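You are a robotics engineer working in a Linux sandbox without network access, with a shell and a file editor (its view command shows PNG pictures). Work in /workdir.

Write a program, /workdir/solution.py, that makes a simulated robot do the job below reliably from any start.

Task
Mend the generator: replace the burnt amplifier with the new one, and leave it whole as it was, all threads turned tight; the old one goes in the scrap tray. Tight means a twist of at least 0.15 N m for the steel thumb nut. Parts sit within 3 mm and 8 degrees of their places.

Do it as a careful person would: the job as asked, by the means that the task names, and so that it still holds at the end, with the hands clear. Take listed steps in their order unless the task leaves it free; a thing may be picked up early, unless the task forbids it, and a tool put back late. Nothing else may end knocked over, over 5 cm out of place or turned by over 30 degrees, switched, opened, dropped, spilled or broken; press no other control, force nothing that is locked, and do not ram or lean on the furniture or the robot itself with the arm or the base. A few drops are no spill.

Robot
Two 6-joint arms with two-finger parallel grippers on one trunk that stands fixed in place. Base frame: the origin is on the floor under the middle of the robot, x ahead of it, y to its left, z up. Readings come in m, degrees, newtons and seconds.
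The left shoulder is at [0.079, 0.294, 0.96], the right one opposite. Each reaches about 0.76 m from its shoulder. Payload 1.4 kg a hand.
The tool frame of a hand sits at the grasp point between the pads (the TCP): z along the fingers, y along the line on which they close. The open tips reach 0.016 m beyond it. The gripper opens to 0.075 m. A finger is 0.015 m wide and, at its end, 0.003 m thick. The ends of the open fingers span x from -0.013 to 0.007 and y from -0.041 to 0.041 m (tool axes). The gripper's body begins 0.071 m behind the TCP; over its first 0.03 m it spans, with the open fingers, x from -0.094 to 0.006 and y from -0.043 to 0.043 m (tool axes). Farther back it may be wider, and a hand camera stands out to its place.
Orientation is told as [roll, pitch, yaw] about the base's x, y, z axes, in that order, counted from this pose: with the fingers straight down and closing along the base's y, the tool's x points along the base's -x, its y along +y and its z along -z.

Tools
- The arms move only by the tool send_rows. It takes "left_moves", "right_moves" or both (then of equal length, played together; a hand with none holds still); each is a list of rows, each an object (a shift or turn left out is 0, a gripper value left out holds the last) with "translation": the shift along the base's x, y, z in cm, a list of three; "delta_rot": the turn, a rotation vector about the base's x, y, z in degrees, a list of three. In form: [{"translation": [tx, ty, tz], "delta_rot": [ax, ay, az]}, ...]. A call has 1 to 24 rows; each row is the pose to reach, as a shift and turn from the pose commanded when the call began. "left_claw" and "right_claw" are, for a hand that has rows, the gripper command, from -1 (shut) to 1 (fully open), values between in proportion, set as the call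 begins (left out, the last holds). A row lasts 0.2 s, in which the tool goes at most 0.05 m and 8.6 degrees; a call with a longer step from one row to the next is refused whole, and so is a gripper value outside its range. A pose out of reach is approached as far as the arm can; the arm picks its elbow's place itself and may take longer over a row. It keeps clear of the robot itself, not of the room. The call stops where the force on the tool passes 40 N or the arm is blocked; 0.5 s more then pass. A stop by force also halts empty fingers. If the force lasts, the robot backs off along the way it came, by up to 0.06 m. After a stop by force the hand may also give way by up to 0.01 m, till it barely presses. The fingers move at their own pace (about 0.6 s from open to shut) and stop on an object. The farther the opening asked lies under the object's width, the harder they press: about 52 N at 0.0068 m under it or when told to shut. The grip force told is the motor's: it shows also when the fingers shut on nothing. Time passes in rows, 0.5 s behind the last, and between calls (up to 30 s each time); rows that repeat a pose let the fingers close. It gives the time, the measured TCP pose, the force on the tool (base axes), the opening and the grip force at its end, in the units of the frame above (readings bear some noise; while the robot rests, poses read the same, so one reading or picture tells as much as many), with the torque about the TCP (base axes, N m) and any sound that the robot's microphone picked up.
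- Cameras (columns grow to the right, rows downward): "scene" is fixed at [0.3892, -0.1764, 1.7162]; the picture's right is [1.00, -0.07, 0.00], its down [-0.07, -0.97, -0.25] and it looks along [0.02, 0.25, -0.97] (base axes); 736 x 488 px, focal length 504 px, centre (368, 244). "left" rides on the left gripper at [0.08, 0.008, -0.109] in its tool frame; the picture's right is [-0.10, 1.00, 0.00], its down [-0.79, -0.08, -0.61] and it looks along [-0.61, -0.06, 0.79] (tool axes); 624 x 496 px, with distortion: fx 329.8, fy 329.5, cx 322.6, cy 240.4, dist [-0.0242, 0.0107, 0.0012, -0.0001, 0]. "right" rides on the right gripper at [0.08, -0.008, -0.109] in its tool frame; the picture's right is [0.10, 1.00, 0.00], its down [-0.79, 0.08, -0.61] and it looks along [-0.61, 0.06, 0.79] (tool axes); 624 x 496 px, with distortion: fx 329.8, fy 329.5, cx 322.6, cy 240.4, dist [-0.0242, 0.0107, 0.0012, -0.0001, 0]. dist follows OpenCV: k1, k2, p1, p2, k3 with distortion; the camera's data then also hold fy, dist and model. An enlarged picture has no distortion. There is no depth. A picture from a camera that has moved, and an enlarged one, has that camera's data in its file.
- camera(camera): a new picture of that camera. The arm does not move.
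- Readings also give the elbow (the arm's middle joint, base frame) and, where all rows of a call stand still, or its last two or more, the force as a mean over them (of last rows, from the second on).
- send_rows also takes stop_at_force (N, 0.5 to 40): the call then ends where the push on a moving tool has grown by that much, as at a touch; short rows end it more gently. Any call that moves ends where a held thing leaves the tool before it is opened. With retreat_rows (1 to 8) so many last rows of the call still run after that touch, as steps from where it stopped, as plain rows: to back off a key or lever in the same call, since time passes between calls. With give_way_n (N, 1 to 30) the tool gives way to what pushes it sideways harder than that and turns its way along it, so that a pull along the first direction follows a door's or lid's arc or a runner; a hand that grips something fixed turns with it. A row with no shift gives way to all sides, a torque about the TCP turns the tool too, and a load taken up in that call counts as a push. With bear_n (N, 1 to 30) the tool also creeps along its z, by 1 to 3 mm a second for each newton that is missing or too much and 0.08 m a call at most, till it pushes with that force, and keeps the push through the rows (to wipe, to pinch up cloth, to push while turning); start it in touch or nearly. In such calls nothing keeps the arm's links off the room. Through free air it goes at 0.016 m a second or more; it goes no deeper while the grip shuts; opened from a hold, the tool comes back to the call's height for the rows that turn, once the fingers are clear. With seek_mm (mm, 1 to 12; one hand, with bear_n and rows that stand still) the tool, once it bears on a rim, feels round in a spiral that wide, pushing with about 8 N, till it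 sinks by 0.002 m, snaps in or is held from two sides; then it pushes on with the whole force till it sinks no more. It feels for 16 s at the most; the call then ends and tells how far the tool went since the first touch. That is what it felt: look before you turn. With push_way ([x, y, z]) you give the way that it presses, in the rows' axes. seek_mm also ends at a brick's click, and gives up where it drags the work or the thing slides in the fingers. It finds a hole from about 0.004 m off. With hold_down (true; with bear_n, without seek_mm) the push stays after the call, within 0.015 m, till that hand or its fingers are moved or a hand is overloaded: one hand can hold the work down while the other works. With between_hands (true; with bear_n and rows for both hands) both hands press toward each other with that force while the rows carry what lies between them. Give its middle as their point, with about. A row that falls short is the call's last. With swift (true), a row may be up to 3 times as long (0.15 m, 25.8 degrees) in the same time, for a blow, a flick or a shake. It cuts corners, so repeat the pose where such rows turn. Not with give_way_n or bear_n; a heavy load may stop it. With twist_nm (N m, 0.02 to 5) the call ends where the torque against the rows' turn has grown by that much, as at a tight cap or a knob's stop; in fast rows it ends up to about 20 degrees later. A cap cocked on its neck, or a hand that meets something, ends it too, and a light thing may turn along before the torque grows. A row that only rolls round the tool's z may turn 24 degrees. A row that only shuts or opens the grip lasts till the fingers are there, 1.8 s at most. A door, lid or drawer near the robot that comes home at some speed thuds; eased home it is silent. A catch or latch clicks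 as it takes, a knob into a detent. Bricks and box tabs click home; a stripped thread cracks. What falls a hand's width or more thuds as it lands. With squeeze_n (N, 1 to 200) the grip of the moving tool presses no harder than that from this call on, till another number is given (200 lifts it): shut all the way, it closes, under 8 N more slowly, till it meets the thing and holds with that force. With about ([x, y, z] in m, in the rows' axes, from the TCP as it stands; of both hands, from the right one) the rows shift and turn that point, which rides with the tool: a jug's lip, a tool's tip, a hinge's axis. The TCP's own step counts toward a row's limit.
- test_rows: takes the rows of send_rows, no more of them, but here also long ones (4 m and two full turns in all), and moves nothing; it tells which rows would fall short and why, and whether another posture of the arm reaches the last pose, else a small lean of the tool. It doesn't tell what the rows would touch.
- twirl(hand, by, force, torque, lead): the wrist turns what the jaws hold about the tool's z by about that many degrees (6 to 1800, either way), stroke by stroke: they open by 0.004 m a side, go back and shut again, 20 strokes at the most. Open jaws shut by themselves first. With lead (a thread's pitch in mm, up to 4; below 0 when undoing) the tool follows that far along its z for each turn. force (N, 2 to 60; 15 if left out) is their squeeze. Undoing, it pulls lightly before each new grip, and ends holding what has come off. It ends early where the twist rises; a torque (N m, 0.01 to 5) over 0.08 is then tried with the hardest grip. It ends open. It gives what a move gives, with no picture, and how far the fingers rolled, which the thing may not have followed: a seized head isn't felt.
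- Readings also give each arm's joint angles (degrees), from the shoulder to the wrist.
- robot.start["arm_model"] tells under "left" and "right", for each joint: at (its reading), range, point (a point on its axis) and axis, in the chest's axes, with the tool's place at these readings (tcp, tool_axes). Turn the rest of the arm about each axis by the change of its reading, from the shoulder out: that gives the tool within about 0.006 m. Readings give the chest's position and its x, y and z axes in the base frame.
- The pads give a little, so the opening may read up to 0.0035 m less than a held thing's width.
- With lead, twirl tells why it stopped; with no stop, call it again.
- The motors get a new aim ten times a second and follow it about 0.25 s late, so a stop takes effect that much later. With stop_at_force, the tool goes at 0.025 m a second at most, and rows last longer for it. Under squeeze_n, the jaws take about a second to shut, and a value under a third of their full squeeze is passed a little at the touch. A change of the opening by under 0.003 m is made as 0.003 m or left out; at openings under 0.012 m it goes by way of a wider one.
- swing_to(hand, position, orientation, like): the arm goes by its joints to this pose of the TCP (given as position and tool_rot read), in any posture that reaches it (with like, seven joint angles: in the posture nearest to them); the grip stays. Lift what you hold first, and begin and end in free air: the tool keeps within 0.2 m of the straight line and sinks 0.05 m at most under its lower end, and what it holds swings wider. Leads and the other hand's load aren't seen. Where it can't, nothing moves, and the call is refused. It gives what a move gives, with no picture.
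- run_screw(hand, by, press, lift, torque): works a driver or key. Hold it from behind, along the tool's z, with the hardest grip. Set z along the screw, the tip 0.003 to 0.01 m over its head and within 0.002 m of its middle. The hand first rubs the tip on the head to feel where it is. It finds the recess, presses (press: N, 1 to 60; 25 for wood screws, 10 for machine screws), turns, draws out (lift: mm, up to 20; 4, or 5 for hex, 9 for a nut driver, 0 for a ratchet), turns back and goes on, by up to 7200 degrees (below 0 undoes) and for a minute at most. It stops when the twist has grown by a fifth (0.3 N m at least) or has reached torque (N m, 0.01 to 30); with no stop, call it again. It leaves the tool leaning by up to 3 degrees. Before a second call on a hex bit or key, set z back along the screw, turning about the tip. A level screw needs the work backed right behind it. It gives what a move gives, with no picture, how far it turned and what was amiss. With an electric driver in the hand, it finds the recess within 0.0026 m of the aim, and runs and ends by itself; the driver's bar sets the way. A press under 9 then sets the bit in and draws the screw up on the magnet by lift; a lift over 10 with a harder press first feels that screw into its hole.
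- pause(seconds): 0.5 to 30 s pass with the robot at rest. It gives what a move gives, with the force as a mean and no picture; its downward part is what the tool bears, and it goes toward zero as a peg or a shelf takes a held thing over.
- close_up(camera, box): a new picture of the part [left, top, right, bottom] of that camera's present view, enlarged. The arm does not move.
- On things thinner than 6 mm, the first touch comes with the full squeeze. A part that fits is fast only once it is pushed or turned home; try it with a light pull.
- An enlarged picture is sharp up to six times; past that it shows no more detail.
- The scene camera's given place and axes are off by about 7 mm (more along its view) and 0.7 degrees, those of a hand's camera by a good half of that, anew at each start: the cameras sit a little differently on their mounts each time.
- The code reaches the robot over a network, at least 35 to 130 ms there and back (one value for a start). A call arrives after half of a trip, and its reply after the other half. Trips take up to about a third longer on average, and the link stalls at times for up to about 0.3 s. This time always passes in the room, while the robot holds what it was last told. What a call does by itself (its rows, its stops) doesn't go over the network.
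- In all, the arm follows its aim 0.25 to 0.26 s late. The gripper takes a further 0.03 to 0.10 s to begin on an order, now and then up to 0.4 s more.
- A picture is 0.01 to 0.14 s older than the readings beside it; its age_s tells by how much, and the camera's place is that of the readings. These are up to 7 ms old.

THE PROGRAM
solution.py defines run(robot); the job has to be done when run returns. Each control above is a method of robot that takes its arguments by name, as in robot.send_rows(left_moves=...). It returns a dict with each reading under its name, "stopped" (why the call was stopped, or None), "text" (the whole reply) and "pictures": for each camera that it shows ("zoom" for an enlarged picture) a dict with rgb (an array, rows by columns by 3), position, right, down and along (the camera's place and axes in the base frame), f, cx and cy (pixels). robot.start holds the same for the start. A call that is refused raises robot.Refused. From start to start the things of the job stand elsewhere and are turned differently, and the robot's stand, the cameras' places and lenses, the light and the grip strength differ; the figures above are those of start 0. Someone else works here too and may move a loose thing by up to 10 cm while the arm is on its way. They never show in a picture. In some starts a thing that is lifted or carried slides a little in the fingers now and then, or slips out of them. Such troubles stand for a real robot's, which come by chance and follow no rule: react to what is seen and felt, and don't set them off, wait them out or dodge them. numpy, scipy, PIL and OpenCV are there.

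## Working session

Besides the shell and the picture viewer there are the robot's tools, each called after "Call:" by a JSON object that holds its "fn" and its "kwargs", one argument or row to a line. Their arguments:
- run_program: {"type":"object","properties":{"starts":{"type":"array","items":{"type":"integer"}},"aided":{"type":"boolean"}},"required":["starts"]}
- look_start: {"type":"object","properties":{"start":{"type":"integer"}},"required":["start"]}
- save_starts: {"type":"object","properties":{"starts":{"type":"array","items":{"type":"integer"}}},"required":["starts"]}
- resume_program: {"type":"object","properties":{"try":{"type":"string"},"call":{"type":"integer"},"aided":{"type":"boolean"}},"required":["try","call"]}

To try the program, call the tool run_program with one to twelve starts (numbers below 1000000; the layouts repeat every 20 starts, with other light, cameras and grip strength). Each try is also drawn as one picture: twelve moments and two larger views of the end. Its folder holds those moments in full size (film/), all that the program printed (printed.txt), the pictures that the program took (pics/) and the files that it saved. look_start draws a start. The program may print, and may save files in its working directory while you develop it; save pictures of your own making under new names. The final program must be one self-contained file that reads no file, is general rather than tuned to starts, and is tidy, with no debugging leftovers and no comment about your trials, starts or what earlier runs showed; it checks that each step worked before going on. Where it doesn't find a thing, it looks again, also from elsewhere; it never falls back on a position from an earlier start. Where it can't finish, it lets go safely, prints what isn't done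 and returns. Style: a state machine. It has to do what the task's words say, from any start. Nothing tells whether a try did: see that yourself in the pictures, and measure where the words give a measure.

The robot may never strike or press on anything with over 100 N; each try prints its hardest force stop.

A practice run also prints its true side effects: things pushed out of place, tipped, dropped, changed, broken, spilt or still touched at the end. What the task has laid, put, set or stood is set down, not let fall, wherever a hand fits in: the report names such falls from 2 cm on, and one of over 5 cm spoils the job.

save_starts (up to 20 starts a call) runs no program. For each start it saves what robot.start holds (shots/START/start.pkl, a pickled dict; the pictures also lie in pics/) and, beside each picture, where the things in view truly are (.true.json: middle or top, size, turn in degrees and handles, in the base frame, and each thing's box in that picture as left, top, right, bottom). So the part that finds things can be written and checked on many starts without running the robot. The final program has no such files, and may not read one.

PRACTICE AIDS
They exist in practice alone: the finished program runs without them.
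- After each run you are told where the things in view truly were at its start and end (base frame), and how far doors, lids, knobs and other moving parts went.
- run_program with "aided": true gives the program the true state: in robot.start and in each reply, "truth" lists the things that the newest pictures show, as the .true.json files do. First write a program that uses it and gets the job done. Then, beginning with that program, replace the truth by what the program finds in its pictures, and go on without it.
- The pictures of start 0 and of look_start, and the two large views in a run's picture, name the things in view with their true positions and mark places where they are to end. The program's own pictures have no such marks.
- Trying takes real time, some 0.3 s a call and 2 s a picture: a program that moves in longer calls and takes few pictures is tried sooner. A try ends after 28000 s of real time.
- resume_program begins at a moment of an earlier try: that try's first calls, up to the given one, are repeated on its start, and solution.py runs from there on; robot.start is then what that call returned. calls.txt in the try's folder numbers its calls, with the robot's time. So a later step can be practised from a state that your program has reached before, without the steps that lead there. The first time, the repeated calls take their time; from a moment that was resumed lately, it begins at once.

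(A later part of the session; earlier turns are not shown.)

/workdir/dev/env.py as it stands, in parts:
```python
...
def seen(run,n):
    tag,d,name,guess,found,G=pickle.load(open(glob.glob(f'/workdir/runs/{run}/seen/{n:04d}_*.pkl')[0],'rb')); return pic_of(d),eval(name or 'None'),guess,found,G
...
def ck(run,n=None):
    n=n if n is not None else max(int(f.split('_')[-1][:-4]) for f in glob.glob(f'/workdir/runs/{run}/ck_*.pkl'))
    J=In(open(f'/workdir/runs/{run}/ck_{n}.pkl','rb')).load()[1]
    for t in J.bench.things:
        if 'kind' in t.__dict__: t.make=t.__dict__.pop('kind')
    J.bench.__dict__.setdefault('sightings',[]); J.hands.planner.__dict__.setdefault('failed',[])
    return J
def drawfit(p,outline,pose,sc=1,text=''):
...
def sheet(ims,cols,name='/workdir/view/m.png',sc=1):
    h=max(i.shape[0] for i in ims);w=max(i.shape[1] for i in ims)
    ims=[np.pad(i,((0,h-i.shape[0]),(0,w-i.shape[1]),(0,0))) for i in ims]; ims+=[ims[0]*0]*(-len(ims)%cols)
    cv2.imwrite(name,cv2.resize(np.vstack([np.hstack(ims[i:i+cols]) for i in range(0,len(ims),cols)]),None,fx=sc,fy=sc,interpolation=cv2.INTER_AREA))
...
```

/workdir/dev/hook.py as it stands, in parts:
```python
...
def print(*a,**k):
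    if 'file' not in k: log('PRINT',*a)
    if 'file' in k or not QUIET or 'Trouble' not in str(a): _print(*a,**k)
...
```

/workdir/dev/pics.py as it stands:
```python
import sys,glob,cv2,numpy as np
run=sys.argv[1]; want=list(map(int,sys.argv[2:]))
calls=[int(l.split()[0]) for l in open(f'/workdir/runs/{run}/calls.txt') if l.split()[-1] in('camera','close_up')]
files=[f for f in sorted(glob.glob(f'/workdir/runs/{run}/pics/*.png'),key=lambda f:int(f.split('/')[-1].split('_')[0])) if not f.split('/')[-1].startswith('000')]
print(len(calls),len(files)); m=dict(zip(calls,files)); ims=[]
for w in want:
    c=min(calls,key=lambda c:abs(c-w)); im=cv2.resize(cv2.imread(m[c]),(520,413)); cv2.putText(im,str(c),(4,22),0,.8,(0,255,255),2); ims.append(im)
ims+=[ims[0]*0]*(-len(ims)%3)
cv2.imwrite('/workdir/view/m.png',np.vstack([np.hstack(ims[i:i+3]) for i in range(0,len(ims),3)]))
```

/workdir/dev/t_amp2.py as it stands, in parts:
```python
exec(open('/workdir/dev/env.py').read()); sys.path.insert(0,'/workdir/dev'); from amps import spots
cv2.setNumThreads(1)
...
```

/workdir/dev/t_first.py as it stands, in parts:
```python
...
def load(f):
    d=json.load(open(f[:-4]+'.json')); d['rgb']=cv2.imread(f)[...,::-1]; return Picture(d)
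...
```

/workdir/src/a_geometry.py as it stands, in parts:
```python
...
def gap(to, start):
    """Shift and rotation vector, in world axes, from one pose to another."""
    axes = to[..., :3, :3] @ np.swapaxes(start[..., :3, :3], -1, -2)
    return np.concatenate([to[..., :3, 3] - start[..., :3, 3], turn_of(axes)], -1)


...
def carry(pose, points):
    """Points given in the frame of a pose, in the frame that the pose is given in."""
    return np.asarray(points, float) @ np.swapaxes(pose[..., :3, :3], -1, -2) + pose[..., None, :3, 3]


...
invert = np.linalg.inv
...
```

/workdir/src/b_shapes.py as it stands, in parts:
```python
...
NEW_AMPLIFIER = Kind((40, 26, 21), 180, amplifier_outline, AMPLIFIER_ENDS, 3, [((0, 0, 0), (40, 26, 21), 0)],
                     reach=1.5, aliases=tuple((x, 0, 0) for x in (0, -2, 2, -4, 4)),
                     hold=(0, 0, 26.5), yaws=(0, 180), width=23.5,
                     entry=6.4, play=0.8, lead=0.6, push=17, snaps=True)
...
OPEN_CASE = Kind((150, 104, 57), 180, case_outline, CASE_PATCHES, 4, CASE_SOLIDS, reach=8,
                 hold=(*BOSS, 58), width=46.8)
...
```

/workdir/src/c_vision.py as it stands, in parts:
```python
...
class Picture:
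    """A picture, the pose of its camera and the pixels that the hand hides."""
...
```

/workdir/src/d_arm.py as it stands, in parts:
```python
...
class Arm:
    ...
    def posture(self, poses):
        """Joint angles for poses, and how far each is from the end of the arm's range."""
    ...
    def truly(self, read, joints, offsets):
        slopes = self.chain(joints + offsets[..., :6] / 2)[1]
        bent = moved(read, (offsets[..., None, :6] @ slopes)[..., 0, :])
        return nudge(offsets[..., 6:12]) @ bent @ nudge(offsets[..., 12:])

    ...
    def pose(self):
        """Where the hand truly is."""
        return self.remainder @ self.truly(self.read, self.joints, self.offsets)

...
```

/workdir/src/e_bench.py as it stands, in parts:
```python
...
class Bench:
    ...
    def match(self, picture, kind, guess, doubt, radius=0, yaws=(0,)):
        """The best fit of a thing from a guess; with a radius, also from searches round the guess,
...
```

Call:
{"fn": "run_program", "kwargs": {
  "starts": [146,147,148,149,150,151,152,153,154,155,156,157]
}}

```text
start 146: the program ran to its end; ended at 1295 s after 657 calls; force stops 0; side effects: none; picture: runs/056_start146/film.png
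truly, at the start (base frame, m): generator cover middle [0.477, 0.018, 0.79], turned -45.0 degrees; amplifier middle [0.474, -0.141, 0.756], turned -130.0 degrees; steel thumb nut middle [0.456, 0.078, 0.792], turned -45.0 degrees; steel thumb nut middle [0.538, -0.004, 0.792], turned -45.0 degrees; ribbed knob middle [0.436, 0.019, 0.794], turned -45.0 degrees; ribbed knob middle [0.479, -0.023, 0.794], turned -45.0 degrees; scrap tray top [0.615, -0.181, 0.75], turned -94.0 degrees; generator case middle [0.477, 0.018, 0.771], turned -45.0 degrees; repair work board middle [0.491, 0.032, 0.747], turned -45.0 degrees; generator leaflet middle [0.614, 0.296, 0.873], turned -44.0 degrees; folded club t-shirt middle [0.302, 0.496, 0.771], turned -44.0 degrees; folded club t-shirt middle [0.305, 0.506, 0.75], turned -46.0 degrees; scrap tray middle [0.615, -0.181, 0.758], turned 86.0 degrees
truly, at the end (base frame, m): generator cover middle [0.486, 0.023, 0.79], turned -44.0 degrees; steel thumb nut middle [0.464, 0.083, 0.792], turned -177.0 degrees; steel thumb nut middle [0.547, 0.002, 0.792], turned -34.0 degrees; ribbed knob middle [0.445, 0.024, 0.794], turned -46.0 degrees; ribbed knob middle [0.488, -0.018, 0.794], turned -44.0 degrees; burnt amplifier middle [0.606, -0.181, 0.76], turned 176.0 degrees; scrap tray top [0.615, -0.181, 0.75], turned -94.0 degrees; folded club t-shirt middle [0.302, 0.496, 0.771], turned -44.0 degrees; folded club t-shirt middle [0.305, 0.506, 0.75], turned -46.0 degrees
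Trouble in 'lift off the cover': the left arm stopped: stopped in row 5 (left hand): the held thing left the tool; the commanded pose is now the measured one.
Trouble in 'plug in the new amplifier': the new amplifier has been moved.
The generator is mended.

start 147: the program ran to its end; ended at 963 s after 464 calls; force stops 0; side effects: none; picture: runs/056_start147/film.png
truly, at the start (base frame, m): generator cover middle [0.371, 0.194, 0.79], turned -45.0 degrees; amplifier middle [0.523, 0.108, 0.756], turned 36.0 degrees; steel thumb nut middle [0.35, 0.255, 0.792], turned -45.0 degrees; steel thumb nut middle [0.432, 0.173, 0.792], turned -45.0 degrees; ribbed knob middle [0.33, 0.196, 0.794], turned -45.0 degrees; ribbed knob middle [0.373, 0.153, 0.794], turned -45.0 degrees; scrap tray top [0.58, 0.042, 0.75], turned 135.0 degrees; generator case middle [0.371, 0.194, 0.771], turned -45.0 degrees; repair work board middle [0.385, 0.209, 0.747], turned -45.0 degrees; generator leaflet middle [0.617, 0.428, 0.873], turned -48.0 degrees; scrap tray middle [0.58, 0.042, 0.758], turned -45.0 degrees
truly, at the end (base frame, m): generator cover middle [0.372, 0.195, 0.79], turned -45.0 degrees; steel thumb nut middle [0.351, 0.256, 0.792], turned 40.0 degrees; steel thumb nut middle [0.433, 0.174, 0.792], turned 149.0 degrees; ribbed knob middle [0.331, 0.197, 0.794], turned -46.0 degrees; ribbed knob middle [0.373, 0.154, 0.794], turned -45.0 degrees; burnt amplifier middle [0.564, 0.052, 0.76], turned -14.0 degrees; scrap tray top [0.58, 0.042, 0.75], turned 135.0 degrees; folded club t-shirt middle [0.196, 0.673, 0.771], turned -44.0 degrees; folded club t-shirt middle [0.199, 0.682, 0.75], turned -46.0 degrees; generator case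 middle [0.372, 0.195, 0.771], turned -45.0 degrees; repair work board middle [0.385, 0.209, 0.747], turned -45.0 degrees; generator leaflet middle [0.617, 0.428, 0.873], turned -48.0 degrees
The generator is mended.

start 148: the program ran to its end; ended at 1168 s after 580 calls; force stops 0; side effects: none; picture: runs/056_start148/film.png
truly, at the start (base frame, m): generator cover middle [0.442, 0.194, 0.79], turned -45.0 degrees; amplifier middle [0.533, -0.035, 0.756], turned 170.0 degrees; steel thumb nut middle [0.421, 0.255, 0.792], turned -45.0 degrees; steel thumb nut middle [0.503, 0.173, 0.792], turned -45.0 degrees; ribbed knob middle [0.401, 0.196, 0.794], turned -45.0 degrees; ribbed knob middle [0.443, 0.153, 0.794], turned -45.0 degrees; scrap tray top [0.603, 0.053, 0.75], turned -13.0 degrees; generator case middle [0.442, 0.194, 0.771], turned -45.0 degrees; repair work board middle [0.456, 0.209, 0.747], turned -45.0 degrees; scrap tray middle [0.603, 0.053, 0.758], turned 167.0 degrees; generator leaflet middle [0.632, 0.443, 0.873], turned -47.0 degrees
truly, at the end (base frame, m): generator cover middle [0.448, 0.199, 0.79], turned -45.0 degrees; steel thumb nut middle [0.427, 0.26, 0.792], turned -20.0 degrees; steel thumb nut middle [0.509, 0.178, 0.792], turned -45.0 degrees; ribbed knob middle [0.408, 0.201, 0.794], turned -45.0 degrees; ribbed knob middle [0.45, 0.159, 0.794], turned -44.0 degrees; burnt amplifier middle [0.583, 0.057, 0.76], turned -8.0 degrees; scrap tray top [0.603, 0.053, 0.75], turned -13.0 degrees; folded club t-shirt middle [0.267, 0.673, 0.771], turned -44.0 degrees; folded club t-shirt middle [0.27, 0.682, 0.75], turned -46.0 degrees; generator case middle [0.449, 0.2, 0.771], turned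 -45.0 degrees; repair work board middle [0.456, 0.209, 0.747], turned -45.0 degrees; generator leaflet middle [0.632, 0.443, 0.873], turned -47.0 degrees
Trouble in 'turn the nuts on tight': the left nut has been moved.
The generator is mended.

start 149: the program ran to its end; ended at 975 s after 483 calls; force stops 0; side effects: none; picture: runs/056_start149/film.png
truly, at the start (base frame, m): generator cover middle [0.371, 0.053, 0.79], turned -45.0 degrees; amplifier middle [0.526, 0.048, 0.756], turned 97.0 degrees; steel thumb nut middle [0.35, 0.114, 0.792], turned -45.0 degrees; steel thumb nut middle [0.432, 0.032, 0.792], turned -45.0 degrees; ribbed knob middle [0.33, 0.054, 0.794], turned -45.0 degrees; ribbed knob middle [0.373, 0.012, 0.794], turned -45.0 degrees; scrap tray top [0.44, -0.181, 0.75], turned 19.0 degrees; generator case middle [0.371, 0.053, 0.771], turned -45.0 degrees; repair work board middle [0.385, 0.067, 0.747], turned -45.0 degrees; generator leaflet middle [0.602, 0.287, 0.873], turned -44.0 degrees; scrap tray middle [0.44, -0.181, 0.758], turned -161.0 degrees; folded club t-shirt middle [0.196, 0.532, 0.771], turned -44.0 degrees; folded club t-shirt middle [0.199, 0.541, 0.75], turned -46.0 degrees
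truly, at the end (base frame, m): generator cover middle [0.372, 0.054, 0.79], turned -47.0 degrees; steel thumb nut middle [0.352, 0.115, 0.792], turned -23.0 degrees; steel thumb nut middle [0.432, 0.031, 0.792], turned -52.0 degrees; ribbed knob middle [0.331, 0.056, 0.794], turned -46.0 degrees; ribbed knob middle [0.372, 0.013, 0.794], turned -47.0 degrees; burnt amplifier middle [0.439, -0.184, 0.76], turned 140.0 degrees; scrap tray top [0.44, -0.181, 0.75], turned 19.0 degrees; folded club t-shirt middle [0.196, 0.532, 0.771], turned -44.0 degrees; scrap tray middle [0.44, -0.181, 0.758], turned -161.0 degrees
The generator is mended.

start 150: the program ran to its end; ended at 1200 s after 581 calls; force stops 0; side effects: none; picture: runs/056_start150/film.png
truly, at the start (base frame, m): generator cover middle [0.407, 0.018, 0.79], turned -45.0 degrees; amplifier middle [0.537, 0.067, 0.756], turned 171.0 degrees; steel thumb nut middle [0.385, 0.078, 0.792], turned -45.0 degrees; steel thumb nut middle [0.467, -0.004, 0.792], turned -45.0 degrees; ribbed knob middle [0.366, 0.019, 0.794], turned -45.0 degrees; ribbed knob middle [0.408, -0.023, 0.794], turned -45.0 degrees; scrap tray top [0.615, -0.134, 0.75], turned 135.0 degrees; generator case middle [0.407, 0.018, 0.771], turned -45.0 degrees; repair work board middle [0.421, 0.032, 0.747], turned -45.0 degrees; scrap tray middle [0.615, -0.134, 0.758], turned -45.0 degrees; folded club t-shirt middle [0.232, 0.496, 0.771], turned -44.0 degrees; generator leaflet middle [0.677, 0.208, 0.873], turned -45.0 degrees; folded club t-shirt middle [0.235, 0.506, 0.75], turned -46.0 degrees
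truly, at the end (base frame, m): generator cover middle [0.416, 0.022, 0.79], turned -44.0 degrees; steel thumb nut middle [0.394, 0.083, 0.792], turned 14.0 degrees; steel thumb nut middle [0.478, 0.003, 0.792], turned 82.0 degrees; ribbed knob middle [0.376, 0.023, 0.794], turned -45.0 degrees; ribbed knob middle [0.419, -0.019, 0.794], turned -44.0 degrees; burnt amplifier middle [0.602, -0.136, 0.76], turned -163.0 degrees; scrap tray top [0.615, -0.134, 0.75], turned 135.0 degrees; folded club t-shirt middle [0.232, 0.496, 0.771], turned -44.0 degrees; folded club t-shirt middle [0.235, 0.506, 0.75], turned -46.0 degrees
The generator is mended.

start 151: the program ran to its end; ended at 1073 s after 527 calls; force stops 0; side effects: none; picture: runs/056_start151/film.png
truly, at the start (base frame, m): generator cover middle [0.477, 0.159, 0.79], turned -45.0 degrees; amplifier middle [0.45, 0.311, 0.756], turned -22.0 degrees; steel thumb nut middle [0.456, 0.22, 0.792], turned -45.0 degrees; steel thumb nut middle [0.538, 0.138, 0.792], turned -45.0 degrees; ribbed knob middle [0.436, 0.161, 0.794], turned -45.0 degrees; ribbed knob middle [0.479, 0.118, 0.794], turned -45.0 degrees; scrap tray top [0.662, 0.045, 0.75], turned 46.0 degrees; generator case middle [0.477, 0.159, 0.771], turned -45.0 degrees; repair work board middle [0.491, 0.173, 0.747], turned -45.0 degrees; folded club t-shirt middle [0.302, 0.638, 0.771], turned -44.0 degrees; folded club t-shirt middle [0.305, 0.647, 0.75], turned -46.0 degrees
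truly, at the end (base frame, m): generator cover middle [0.483, 0.166, 0.79], turned -45.0 degrees; steel thumb nut middle [0.461, 0.227, 0.792], turned 141.0 degrees; steel thumb nut middle [0.544, 0.145, 0.792], turned -17.0 degrees; ribbed knob middle [0.442, 0.167, 0.794], turned -44.0 degrees; ribbed knob middle [0.484, 0.125, 0.794], turned -44.0 degrees; burnt amplifier middle [0.659, 0.046, 0.76], turned -14.0 degrees; scrap tray top [0.662, 0.045, 0.75], turned 46.0 degrees; folded club t-shirt middle [0.302, 0.638, 0.771], turned -44.0 degrees; folded club t-shirt middle [0.305, 0.647, 0.75], turned -46.0 degrees; generator case middle [0.483, 0.166, 0.771], turned -45.0 degrees
Trouble in 'put the generator back in its place': the left arm stopped: stopped in row 6 (left hand): the held thing left the tool; the commanded pose is now the measured one.
The generator is mended.

start 152: the program ran to its end; ended at 1147 s after 574 calls; force stops 0; side effects: none; picture: runs/056_start152/film.png
truly, at the start (base frame, m): generator cover middle [0.407, 0.088, 0.79], turned -45.0 degrees; amplifier middle [0.547, 0.011, 0.756], turned -57.0 degrees; steel thumb nut middle [0.385, 0.149, 0.792], turned -45.0 degrees; steel thumb nut middle [0.467, 0.067, 0.792], turned -45.0 degrees; ribbed knob middle [0.366, 0.09, 0.794], turned -45.0 degrees; ribbed knob middle [0.408, 0.047, 0.794], turned -45.0 degrees; scrap tray top [0.566, -0.117, 0.75], turned 25.0 degrees; generator case middle [0.407, 0.088, 0.771], turned -45.0 degrees; repair work board middle [0.421, 0.103, 0.747], turned -45.0 degrees; generator leaflet middle [0.619, 0.343, 0.873], turned -51.0 degrees; scrap tray middle [0.566, -0.117, 0.758], turned -155.0 degrees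; folded club t-shirt middle [0.232, 0.567, 0.771], turned -44.0 degrees; folded club t-shirt middle [0.235, 0.576, 0.75], turned -46.0 degrees
truly, at the end (base frame, m): generator cover middle [0.406, 0.088, 0.79], turned -46.0 degrees; steel thumb nut middle [0.386, 0.15, 0.792], turned -27.0 degrees; steel thumb nut middle [0.467, 0.066, 0.792], turned -27.0 degrees; ribbed knob middle [0.365, 0.091, 0.794], turned -45.0 degrees; ribbed knob middle [0.407, 0.048, 0.794], turned -45.0 degrees; burnt amplifier middle [0.565, -0.121, 0.76], turned -95.0 degrees; scrap tray top [0.566, -0.117, 0.75], turned 25.0 degrees; folded club t-shirt middle [0.232, 0.567, 0.771], turned -44.0 degrees; folded club t-shirt middle [0.235, 0.576, 0.75], turned -46.0 degrees; generator leaflet middle [0.619, 0.343, 0.873], turned -51.0 degrees
Trouble in 'put the cover on': the cover has been moved.
The generator is mended.

start 153: the program ran to its end; ended at 1111 s after 550 calls; force stops 0; side effects: none; picture: runs/056_start153/film.png
truly, at the start (base frame, m): generator cover middle [0.442, 0.124, 0.79], turned -45.0 degrees; amplifier middle [0.313, 0.11, 0.756], turned 93.0 degrees; steel thumb nut middle [0.421, 0.185, 0.792], turned -45.0 degrees; steel thumb nut middle [0.503, 0.103, 0.792], turned -45.0 degrees; ribbed knob middle [0.401, 0.125, 0.794], turned -45.0 degrees; ribbed knob middle [0.443, 0.083, 0.794], turned -45.0 degrees; scrap tray top [0.651, -0.028, 0.75], turned 135.0 degrees; generator case middle [0.442, 0.124, 0.771], turned -45.0 degrees; repair work board middle [0.456, 0.138, 0.747], turned -45.0 degrees; generator leaflet middle [0.659, 0.345, 0.873], turned -41.0 degrees; folded club t-shirt middle [0.267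, 0.602, 0.771], turned -44.0 degrees; scrap tray middle [0.651, -0.028, 0.758], turned -45.0 degrees; folded club t-shirt middle [0.27, 0.612, 0.75], turned -46.0 degrees
truly, at the end (base frame, m): generator cover middle [0.44, 0.124, 0.79], turned -45.0 degrees; steel thumb nut middle [0.42, 0.185, 0.792], turned -25.0 degrees; steel thumb nut middle [0.501, 0.103, 0.792], turned -39.0 degrees; ribbed knob middle [0.399, 0.126, 0.794], turned -46.0 degrees; ribbed knob middle [0.441, 0.083, 0.794], turned -47.0 degrees; burnt amplifier middle [0.636, -0.034, 0.76], turned 16.0 degrees; scrap tray top [0.651, -0.028, 0.75], turned 135.0 degrees; folded club t-shirt middle [0.267, 0.602, 0.771], turned -44.0 degrees; folded club t-shirt middle [0.27, 0.612, 0.75], turned -46.0 degrees; generator case middle [0.44, 0.124, 0.771], turned -46.0 degrees; repair work board middle [0.456, 0.138, 0.747], turned -45.0 degrees
Trouble in 'lay the burnt amplifier in the scrap tray': something is in the way of the burnt amplifier.
The generator is mended.

start 154: the program ran to its end; ended at 1106 s after 552 calls; force stops 0; side effects: none; picture: runs/056_start154/film.png
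truly, at the start (base frame, m): generator cover middle [0.301, 0.124, 0.79], turned -45.0 degrees; amplifier middle [0.43, -0.061, 0.756], turned 115.0 degrees; steel thumb nut middle [0.279, 0.185, 0.792], turned -45.0 degrees; steel thumb nut middle [0.361, 0.103, 0.792], turned -45.0 degrees; ribbed knob middle [0.26, 0.125, 0.794], turned -45.0 degrees; ribbed knob middle [0.302, 0.083, 0.794], turned -45.0 degrees; scrap tray top [0.472, 0.087, 0.75], turned 61.0 degrees; generator case middle [0.301, 0.124, 0.771], turned -45.0 degrees; repair work board middle [0.315, 0.138, 0.747], turned -45.0 degrees; generator leaflet middle [0.553, 0.35, 0.873], turned -56.0 degrees; scrap tray middle [0.472, 0.087, 0.758], turned -119.0 degrees; folded club t-shirt middle [0.125, 0.602, 0.771], turned -44.0 degrees; folded club t-shirt middle [0.128, 0.612, 0.75], turned -46.0 degrees
truly, at the end (base frame, m): generator cover middle [0.299, 0.124, 0.79], turned -47.0 degrees; steel thumb nut middle [0.28, 0.186, 0.792], turned -34.0 degrees; steel thumb nut middle [0.36, 0.102, 0.792], turned 60.0 degrees; ribbed knob middle [0.258, 0.127, 0.794], turned -61.0 degrees; ribbed knob middle [0.3, 0.084, 0.794], turned -47.0 degrees; burnt amplifier middle [0.471, 0.085, 0.76], turned 61.0 degrees; scrap tray top [0.472, 0.087, 0.75], turned 62.0 degrees; folded club t-shirt middle [0.125, 0.602, 0.771], turned -44.0 degrees; folded club t-shirt middle [0.128, 0.612, 0.75], turned -46.0 degrees; generator leaflet middle [0.553, 0.35, 0.873], turned -56.0 degrees; generator case middle [0.299, 0.125, 0.771], turned -46.0 degrees; repair work board middle [0.315, 0.138, 0.747], turned -45.0 degrees
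Trouble in 'push the knobs on': the pitch knob has been moved.
The generator is mended.

start 155: the program ran to its end; ended at 1122 s after 537 calls; force stops 0; side effects: none; picture: runs/056_start155/film.png
truly, at the start (base frame, m): generator cover middle [0.407, 0.088, 0.79], turned -45.0 degrees; amplifier middle [0.543, 0.113, 0.756], turned 109.0 degrees; steel thumb nut middle [0.385, 0.149, 0.792], turned -45.0 degrees; steel thumb nut middle [0.467, 0.067, 0.792], turned -45.0 degrees; ribbed knob middle [0.366, 0.09, 0.794], turned -45.0 degrees; ribbed knob middle [0.408, 0.047, 0.794], turned -45.0 degrees; scrap tray top [0.615, -0.064, 0.75], turned 135.0 degrees; generator case middle [0.407, 0.088, 0.771], turned -45.0 degrees; repair work board middle [0.421, 0.103, 0.747], turned -45.0 degrees; generator leaflet middle [0.652, 0.261, 0.873], turned -46.0 degrees; folded club t-shirt middle [0.232, 0.567, 0.771], turned -44.0 degrees; folded club t-shirt middle [0.235, 0.576, 0.75], turned -46.0 degrees; scrap tray middle [0.615, -0.064, 0.758], turned -45.0 degrees
truly, at the end (base frame, m): generator cover middle [0.415, 0.091, 0.79], turned -44.0 degrees; steel thumb nut middle [0.392, 0.152, 0.792], turned 26.0 degrees; steel thumb nut middle [0.475, 0.071, 0.792], turned 114.0 degrees; ribbed knob middle [0.373, 0.092, 0.794], turned -45.0 degrees; ribbed knob middle [0.416, 0.05, 0.794], turned -46.0 degrees; burnt amplifier middle [0.607, -0.07, 0.76], turned -164.0 degrees; scrap tray top [0.615, -0.064, 0.75], turned 135.0 degrees; folded club t-shirt middle [0.232, 0.567, 0.771], turned -44.0 degrees; folded club t-shirt middle [0.235, 0.576, 0.75], turned -46.0 degrees
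The generator is mended.

start 156: the program ran to its end; ended at 1084 s after 518 calls; force stops 0; side effects: none; picture: runs/056_start156/film.png
truly, at the start (base frame, m): generator cover middle [0.477, 0.018, 0.79], turned -45.0 degrees; amplifier middle [0.431, 0.157, 0.756], turned -30.0 degrees; steel thumb nut middle [0.456, 0.078, 0.792], turned -45.0 degrees; steel thumb nut middle [0.538, -0.004, 0.792], turned -45.0 degrees; ribbed knob middle [0.436, 0.019, 0.794], turned -45.0 degrees; ribbed knob middle [0.479, -0.023, 0.794], turned -45.0 degrees; scrap tray top [0.635, -0.041, 0.75], turned -4.0 degrees; generator case middle [0.477, 0.018, 0.771], turned -45.0 degrees; repair work board middle [0.491, 0.032, 0.747], turned -45.0 degrees; generator leaflet middle [0.668, 0.26, 0.873], turned -44.0 degrees; folded club t-shirt middle [0.302, 0.496, 0.771], turned -44.0 degrees; scrap tray middle [0.635, -0.041, 0.758], turned 176.0 degrees; folded club t-shirt middle [0.305, 0.506, 0.75], turned -46.0 degrees
truly, at the end (base frame, m): generator cover middle [0.487, 0.023, 0.79], turned -44.0 degrees; steel thumb nut middle [0.464, 0.084, 0.792], turned 14.0 degrees; steel thumb nut middle [0.548, 0.003, 0.792], turned -56.0 degrees; ribbed knob middle [0.446, 0.024, 0.794], turned -44.0 degrees; ribbed knob middle [0.489, -0.017, 0.794], turned -44.0 degrees; burnt amplifier middle [0.626, -0.046, 0.76], turned -155.0 degrees; scrap tray top [0.635, -0.041, 0.75], turned -4.0 degrees; folded club t-shirt middle [0.302, 0.496, 0.771], turned -44.0 degrees; folded club t-shirt middle [0.305, 0.506, 0.75], turned -46.0 degrees
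The generator is mended.

start 157: the program ran to its end; ended at 1033 s after 539 calls; force stops 0; side effects: none; picture: runs/056_start157/film.png
truly, at the start (base frame, m): generator cover middle [0.301, 0.124, 0.79], turned -45.0 degrees; amplifier middle [0.351, 0.216, 0.756], turned -50.0 degrees; steel thumb nut middle [0.279, 0.185, 0.792], turned -45.0 degrees; steel thumb nut middle [0.361, 0.103, 0.792], turned -45.0 degrees; ribbed knob middle [0.26, 0.125, 0.794], turned -45.0 degrees; ribbed knob middle [0.302, 0.083, 0.794], turned -45.0 degrees; scrap tray top [0.337, -0.087, 0.75], turned 119.0 degrees; scrap tray middle [0.337, -0.087, 0.758], turned -61.0 degrees; generator case middle [0.301, 0.124, 0.771], turned -45.0 degrees; repair work board middle [0.315, 0.138, 0.747], turned -45.0 degrees; generator leaflet middle [0.483, 0.409, 0.873], turned -50.0 degrees; folded club t-shirt middle [0.125, 0.602, 0.771], turned -44.0 degrees; folded club t-shirt middle [0.128, 0.612, 0.75], turned -46.0 degrees
truly, at the end (base frame, m): generator cover middle [0.301, 0.124, 0.79], turned -45.0 degrees; steel thumb nut middle [0.28, 0.185, 0.792], turned 36.0 degrees; steel thumb nut middle [0.362, 0.103, 0.792], turned -51.0 degrees; ribbed knob middle [0.26, 0.126, 0.794], turned -45.0 degrees; ribbed knob middle [0.303, 0.083, 0.794], turned -47.0 degrees; burnt amplifier middle [0.338, -0.088, 0.76], turned -30.0 degrees; scrap tray top [0.337, -0.087, 0.75], turned 119.0 degrees; folded club t-shirt middle [0.125, 0.602, 0.771], turned -44.0 degrees; folded club t-shirt middle [0.128, 0.612, 0.75], turned -46.0 degrees; generator leaflet middle [0.483, 0.409, 0.873], turned -50.0 degrees; generator case middle [0.301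, 0.124, 0.771], turned -45.0 degrees; repair work board middle [0.315, 0.138, 0.747], turned -45.0 degrees; scrap tray middle [0.337, -0.087, 0.758], turned -61.0 degrees
Trouble in 'lift off the cover': the left arm stopped: stopped in row 6 (left hand): the held thing left the tool; the commanded pose is now the measured one.
The generator is mended.
```

```bash
cd /workdir && grep -n -B12 -A22 "LAYFAIL" runs/056_start153/log.txt | cut -c1-210; grep -n "scrap tray True" runs/056_start153/log.txt | cut -c1-150
```

```text
62-#198   438s inspect R scrap tray
63-#201   443s  measure: scrap tray True m=0.97 s=1.00 G[280.   38.8  -2.2  -0.1  -0.1  -0.4] d[ 2.9  8.7 -2.2]
64-#201   443s take burnt amplifier .
65-#201   443s  taking: left yaw-0 lean0
66-#202   450s  taking: left yaw-0 lean0
67-#206   460s  ease: miss[-2.2  1.4 -3.3] sag[ 0.5  0.3  0.7  0.  -0.  -0. ] F[ 0.9 -0.8  0.4]
68-#209   464s  shut_on: hand[ 0.8 16.2 39.6] y-0 l0 F[-0.3 -0.8  2.4] Mz-0.02 op23.1 part[-0.1  0.2 -0. ] tilt[-0.1 -0. ] y-0.1
69-#209   464s  pull_out L
70-#210   465s   TUG burnt amplifier [-0.4  0.6  2.1] [-1.8  0.7 -8.3]
71-#211   467s   !! heard: pop
72-#214   473s lay L G[ 29 -96   0]y-0l0
73-#216   475s  regard: True m=0.79 s=0.90 grip[ 1.1 -0.2 26.9] tilt[-0.   0.2] moved[-0.2 -0.  -0.1 -0.1  0.2  0.1]
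74:#217   479s LAYFAIL hand[ 30.5 -94.   38.4] y0 l0 F[ 1.  -0.9  7.1] Mz0.01 op22.8 [ -2.7   0.8 -15.8   0.1   0.5  -0.1] 9|right_grip_force: 0.0|right_joint angles: [-45.9, 1.3, 0.0, 109.6, 71.3, 92.5, 0.6]|r
75-#217   479s PRINT Trouble in 'lay the burnt amplifier in the scrap tray': something is in the way of the burnt amplifier.
76-#217   479s ===== SCRAP_AMPLIFIER
77-#219   482s lay L G[ 97 -96   0]y-0l0
78-#221   484s  regard: True m=0.86 s=0.90 grip[ 1.2 -0.2 26.7] tilt[-0.3  0.2] moved[-0.1  0.1  0.1  0.2  0.2 -0.1]
79-#224   490s free burnt amplifier fallen False fitted False G[ 96 -97   0]y0l0
80-#225   495s inspect R scrap tray
81-#228   500s  measure: scrap tray True m=0.97 s=1.00 G[280.   38.4  -2.2  -0.2  -0.1  -0.4] d[ 3.9  8.2 -2.2]
82-#230   500s measure: burnt amplifier False m=0.08 s=1.00 G[255.2  71.    2.7  -0.1  -0.1 -41.5] d[-0.1  3.5 -1.3]
83-#231   500s measure: burnt amplifier False m=0.12 s=1.00 G[305.9  71.3   4.6  -0.    0.3  36.6] d[2.6 1.7 0.6]
84-#232   500s measure: burnt amplifier False m=0.09 s=1.00 G[279.1  66.6   3.6  -0.1  -0.1 -39.7] d[ 1.5 -4.  -0.4]
85-#233   500s measure: burnt amplifier False m=0.11 s=1.00 G[294.1  76.5   0.4  -0.1  -0.2 -36.6] d[ 8.5  3.  -3.6]
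86-#234   500s measure: burnt amplifier False m=0.10 s=1.00 G[316.1  62.6   1.8  -0.1  -0.1 -45.7] d[ 9.1  0.7 -2.2]
87-#234   500s take burnt amplifier .
88-#234   500s  taking: right yaw-0 lean21
89-#234   500s  inspect R burnt amplifier
90-#237   505s   measure: burnt amplifier True m=0.82 s=1.00 G[ 94.1 -97.7  -1.3   0.1  -0.3   0.5] d[ 1.4  0.9 -1.3]
91-#237   505s  taking: right yaw-0 lean21
92-#240   512s  measure: burnt amplifier True m=0.95 s=1.00 G[ 95.2 -96.6  -0.   -0.3  -0.3   0.6] d[ 1.6 -0.   1.3]
93-#242   516s  measure: burnt amplifier True m=0.93 s=1.00 G[ 94.6 -96.   -0.2  -0.2  -0.4   0.6] d[ 0.   0.8 -0.2]
94-#243   517s  shut_on: hand[ 89.4 -95.9  28.3] y1 l21 F[ 0.2  0.2 -0.9] Mz0.00 op22.8
95-#243   517s lay R G[280  38  11]y60l22
96-#245   522s  regard: True m=0.73 s=1.00 grip[ 5.1 -0.1 28.4] tilt[-20.    0.6] moved[ 0.  -0.1  0.2 -0.4 -0.7 -0.2]
11:#20     33s measure: scrap tray True m=1.00 s=1.00 G[254.1  43.2   0.5   0.2   0.1   0.5] d[-0.1 -8.1  0.5]
63:#201   443s  measure: scrap tray True m=0.97 s=1.00 G[280.   38.8  -2.2  -0.1  -0.1  -0.4] d[ 2.9  8.7 -2.2]
81:#228   500s  measure: scrap tray True m=0.97 s=1.00 G[280.   38.4  -2.2  -0.2  -0.1  -0.4] d[ 3.9  8.2 -2.2]
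102:#255   531s  measure: scrap tray True m=0.98 s=1.00 G[280.8  34.6  -6.9  -0.6   0.   -0.7] d[-6.4  9.4 -6.9]
```

```bash
cd /workdir && for s in 146 151 157; do echo == $s; grep -B4 -A12 "PRINT Trouble.*left the tool" runs/056_start$s/log.txt | grep -v recognise | cut -c1-170; done
```

```text
== 146
#184   414s  taking: left yaw15 lean0
#190   426s  shut_on: hand[-0.  12.9 58.6] y15 l0 F[0.1 0.  1.2] Mz-0.01 op47.0 part[ 0.5 -0.1  0.4] tilt[0.2 0.2] y-0.0
#190   426s  pull_out L
#193   433s !! stopped in row 5 (left hand): the held thing left the tool; the commanded pose is now the measured one
#193   433s PRINT Trouble in 'lift off the cover': the left arm stopped: stopped in row 5 (left hand): the held thing left the tool; the commanded pose is now the measure
#193   433s ===== LIFT_COVER
#194   434s free cover fallen True fitted False G[ 7 54  0]y0l0
#194   434s rescue cover
#194   434s  seek cover
#201   436s   SPOT cover 160 True 0 [10.  62.9 29.3] l33 TRUTH []
#201   436s  taking: left yaw90 lean35
#201   436s  take cover
== 151
#502  1016s shift_generator G[62 16  0]y-0l0
#502  1016s  taking: left yaw90 lean0
#508  1029s  shut_on: hand[ 0.4 13.5 59.3] y90 l0 F[-0.4 -0.2 -0.1] Mz0.00 op46.6
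#510  1036s  !! stopped in row 6 (left hand): the held thing left the tool; the commanded pose is now the measured one
#510  1036s PRINT Trouble in 'put the generator back in its place': the left arm stopped: stopped in row 6 (left hand): the held thing left the tool; the commanded pose i
#510  1036s ===== PUT_BACK
#513  1038s generator moved [-33.8  -1.2   0.3]
#513  1038s free generator fallen False fitted False G[0 0 0]y-0l0
#513  1038s shift_generator G[50  7  0]y-0l0
#513  1038s  taking: left yaw90 lean0
#519  1050s  shut_on: hand[ 0.4 13.8 58.1] y90 l0 F[ 0.2  0.6 -0.8] Mz-0.01 op46.6
#526  1069s  generator moved [-0.8 -2.5 -0.3]
#527  1073s PRINT The generator is mended.
#527  1073s ===== END
== 157
#180   388s  pull_out L
#181   392s   !! head pan, tilt: [3.5, 67.0]
#182   393s   !! head pan, tilt: [3.5, 67.0]
#183   396s !! head pan, tilt: [3.5, 67.0] | stopped in row 6 (left hand): the held thing left the tool; the commanded pose is now the measured one
#183   396s PRINT Trouble in 'lift off the cover': the left arm stopped: stopped in row 6 (left hand): the held thing left the tool; the commanded pose is now the measure
#183   396s ===== LIFT_COVER
#184   397s !! head pan, tilt: [3.5, 67.0]
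#184   397s free cover fallen True fitted False G[86 -1  0]y32l0
#184   397s rescue cover
#184   397s  seek cover
#185   399s   !! head pan, tilt: [3.5, 67.0]
#188   399s   SPOT cover 160 True 0 [75.  -6.5 41.2] l22 TRUTH []
#188   399s  taking: left yaw-30 lean21
#188   399s  take cover
#188   399s   taking: left yaw-30 lean21
```

```bash
cd /workdir && grep -l "head pan" runs/*/log.txt | tr '\n' ' '; echo; grep "head pan" runs/056_start157/log.txt | sed -E 's/.*head pan/head pan/' | cut -c1-40 | sort | uniq -c; python3 dev/pics.py 056_start153 213 216 221 236; sed -n 209,219p runs/056_start153/calls.txt; grep -n "lay \|vacant" runs/056_start153/log.txt | cut -c1-120
```

```text
runs/036_start77/log.txt runs/038_start94/log.txt runs/043_start94/log.txt runs/047_start117/log.txt runs/056_start157/log.txt 
    335 head pan, tilt: [3.5, 67.0]
      3 head pan, tilt: [3.5, 67.0] | heard: pop
      3 head pan, tilt: [3.5, 67.0] | heard: sna
      7 head pan, tilt: [3.5, 67.0] | stopped in
187 187
209 463.6 s send_rows
210 464.6 s send_rows
211 467.1 s send_rows
212 468.4 s send_rows
213 472.8 s send_rows
214 472.9 s camera
215 474.7 s send_rows
216 474.8 s close_up
217 478.8 s send_rows
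218 481.9 s send_rows
219 482.0 s camera
26:#51     95s lay L G[-3 97  0]y-0l0
35:#66    122s lay L G[120 -29   0]y-60l0
42:#118   250s lay L G[65 96  0]y90l0
50:#174   391s lay L G[121  39   0]y-90l0
59:#192   428s lay L G[-150   65    0]y60l0
72:#214   473s lay L G[ 29 -96   0]y-0l0
75:#217   479s PRINT Trouble in 'lay the burnt amplifier in the scrap tray': something is in the way of the burnt amplif
77:#219   482s lay L G[ 97 -96   0]y-0l0
95:#243   517s lay R G[280  38  11]y60l22
```

View /workdir/view/m.png

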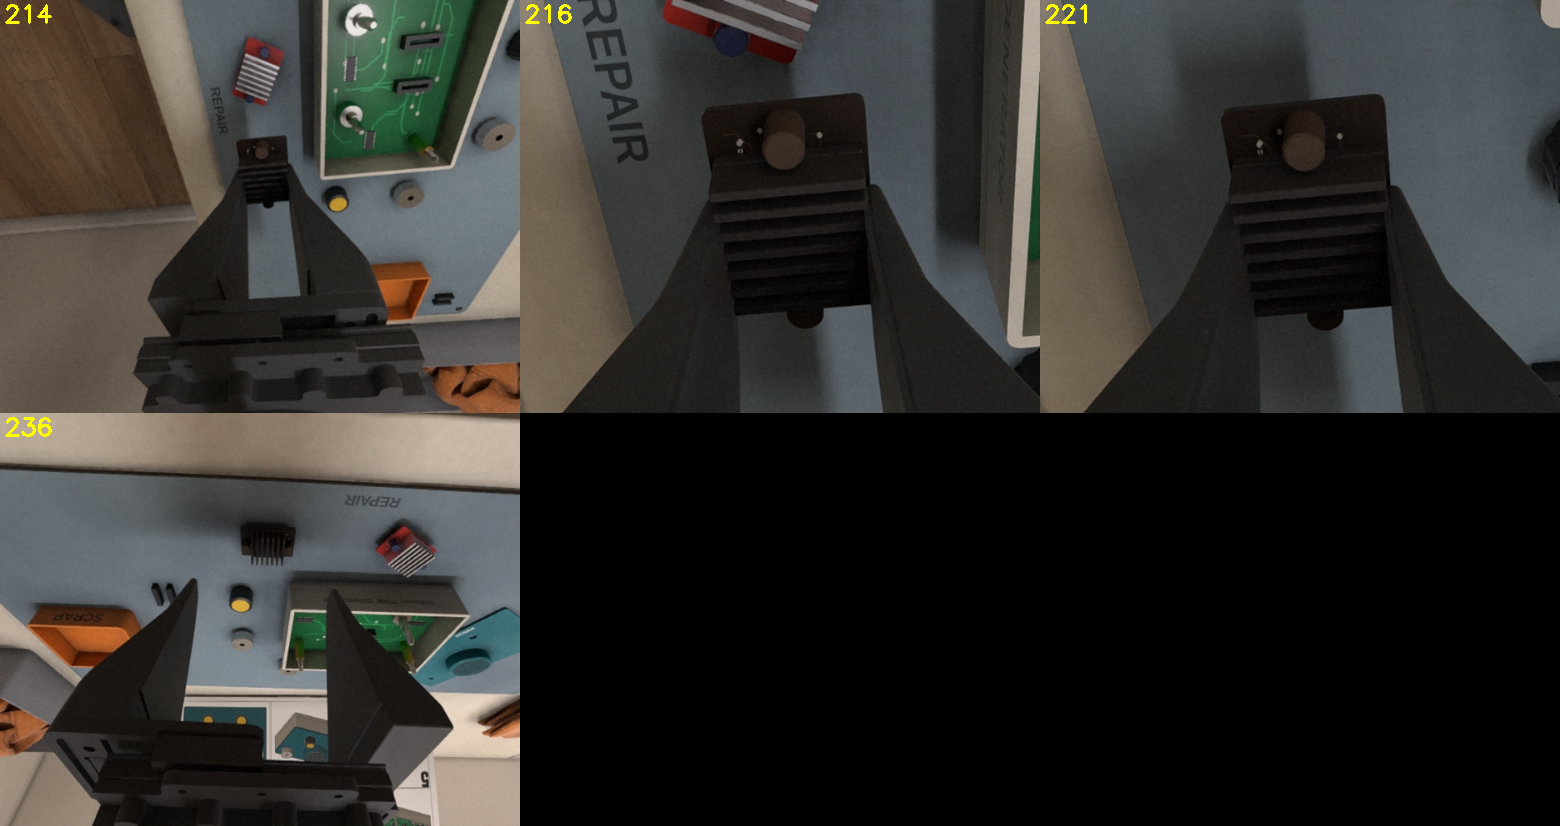

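```bash
cd /workdir && cat > dev/t1.py <<'EOF'
exec(open('/workdir/dev/env.py').read())
import json
run='056_start153'
calls=[int(l.split()[0]) for l in open(f'/workdir/runs/{run}/calls.txt') if l.split()[-1] in('camera','close_up')]
files=[f for f in sorted(glob.glob(f'/workdir/runs/{run}/pics/*.png'),key=lambda f:int(f.split('/')[-1].split('_')[0])) if not f.split('/')[-1].startswith('000')]
m=dict(zip(calls,files))
J=ck(run,217); b=J.bench; arm=b.arms[0]
print(arm.offsets,arm.sag,arm.joints,arm.force,arm.pose[:3,3],arm.read[:3,3],arm.command[:3,3])
print('cmd joints',arm.posture(arm.command)[0])
def whole(c):
    d=json.load(open(m[c].replace('.png','.json'))); d['rgb']=cv2.imread(m[c])[...,::-1]; p=Picture(d)
    read=p.pose@invert(Picture.nominal); hand=arm.remainder@arm.truly(read,arm.posture(read)[0],arm.offsets); p.pose=hand@arm.mount
    return p,hand
d=json.load(open(f'/workdir/runs/{run}/pics/000_left.json')); print(d)
d['rgb']=np.zeros((4,4,3)); a0=ck(run,0).bench.arms[0]; Picture.nominal=a0.mount
for c in (205,208,214,219):
  if c in m:
    p,hand=whole(c)
    f=b.match(p,OPEN_CASE,b.generator.pose,[15,15,15,5,5,5],60,range(-9,10,3))
    true=b.generator.pose@invert(f.pose)@hand
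    print(c,f.matched,f.seen,hand[:3,3],gap(true,hand),arm.posture(true)[0]-arm.posture(hand)[0])
p,k,guess,found,G=seen(run,216)
print(p.pose[:3,3],(p.pose@invert(arm.mount))[:3,3],carry(invert(G),[b.new.pose[:3,3]]))
sheet([drawfit(p,NEW_AMPLIFIER.outline,b.new.pose),drawfit(p,case_outline,G)],2)
EOF
python3 dev/t1.py; grep -A3 "LAYFAIL" runs/056_start153/log.txt | cut -c1-700
```

```text
[ 0.1  0.6  0.2  1.5  0.6 -0.2 -6.5 20.5 -0.7  0.1 -0.6  0.   0.2  0.3 -0.1  0.  -0.  -0. ] [ 0.1  0.6  0.5  0.  -0.   0.1] [39.1 47.5 82.7 47.8 89.4 -4.7] [ 1.  -0.9  7.1] [362.3  74.1  38.4] [375.7  46.   38.4] [373.   46.8  22.6]
cmd joints [39.2 49.2 83.7 45.7 89.2 -4.8]
{'position': [0.235, 0.246, 1.1011], 'right': [0.0994, 0.995, -0.0035], 'down': [0.7831, -0.076, 0.6172], 'along': [0.6138, -0.0642, -0.7868], 'f': 329.8, 'cx': 322.6, 'cy': 240.4, 'fy': 329.5, 'dist': [-0.0242, 0.0107, 0.0012, -0.0001, 0], 'model': 'radial', 'age_s': 0.052}
205 0.7595628415300546 0.973404255319149 [417.9 173.3  62.9] [ 0.1 -0.2  0.3  0.   0.   0. ] [ 0.   0.  -0.1  0.1  0.   0.1]
208 0.6666666666666666 0.9893617021276596 [417.8 173.5  39.2] [ 0.2  0.1  0.3 -0.   0.1 -0. ] [-0.   0.1 -0.2  0.2 -0.1 -0. ]
214 1.0 0.648936170212766 [362.8  75.  107.4] [ 1.2  1.2  0.2  0.1 -0.1  0.1] [-0.2  0.  -0.1  0.1  0.1 -0.1]
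219 1.0 0.35106382978723405 [412.3  26.8 108.9] [ 2.2 -0.1 -5.1  1.8 -0.2  0.6] [ 0.3  2.3 -2.8  1.6  1.5  0.9]
[312.9 136.2 171. ] [365.   73.2  61.6] [[-56.8 -97.8   0.5]]
#217   479s LAYFAIL hand[ 30.5 -94.   38.4] y0 l0 F[ 1.  -0.9  7.1] Mz0.01 op22.8 [ -2.7   0.8 -15.8   0.1   0.5  -0.1] 9|right_grip_force: 0.0|right_joint angles: [-45.9, 1.3, 0.0, 109.6, 71.3, 92.5, 0.6]|right_elbow: [0.078, -0.3193, 1.2241]|left joints allow a turn about the tool's z of: [110.0, -120.0]|chest position: [-0.0001, 0.0001, 0.9599]|chest axes: [[1.0, 0.0, 0.0001], [0.0, 1.0, 0.0], [-0.0001, 0.0, 1.0]]
#217   479s PRINT Trouble in 'lay the burnt amplifier in the scrap tray': something is in the way of the burnt amplifier.
#217   479s ===== SCRAP_AMPLIFIER
#219   482s lay L G[ 97 -96   0]y-0l0
```

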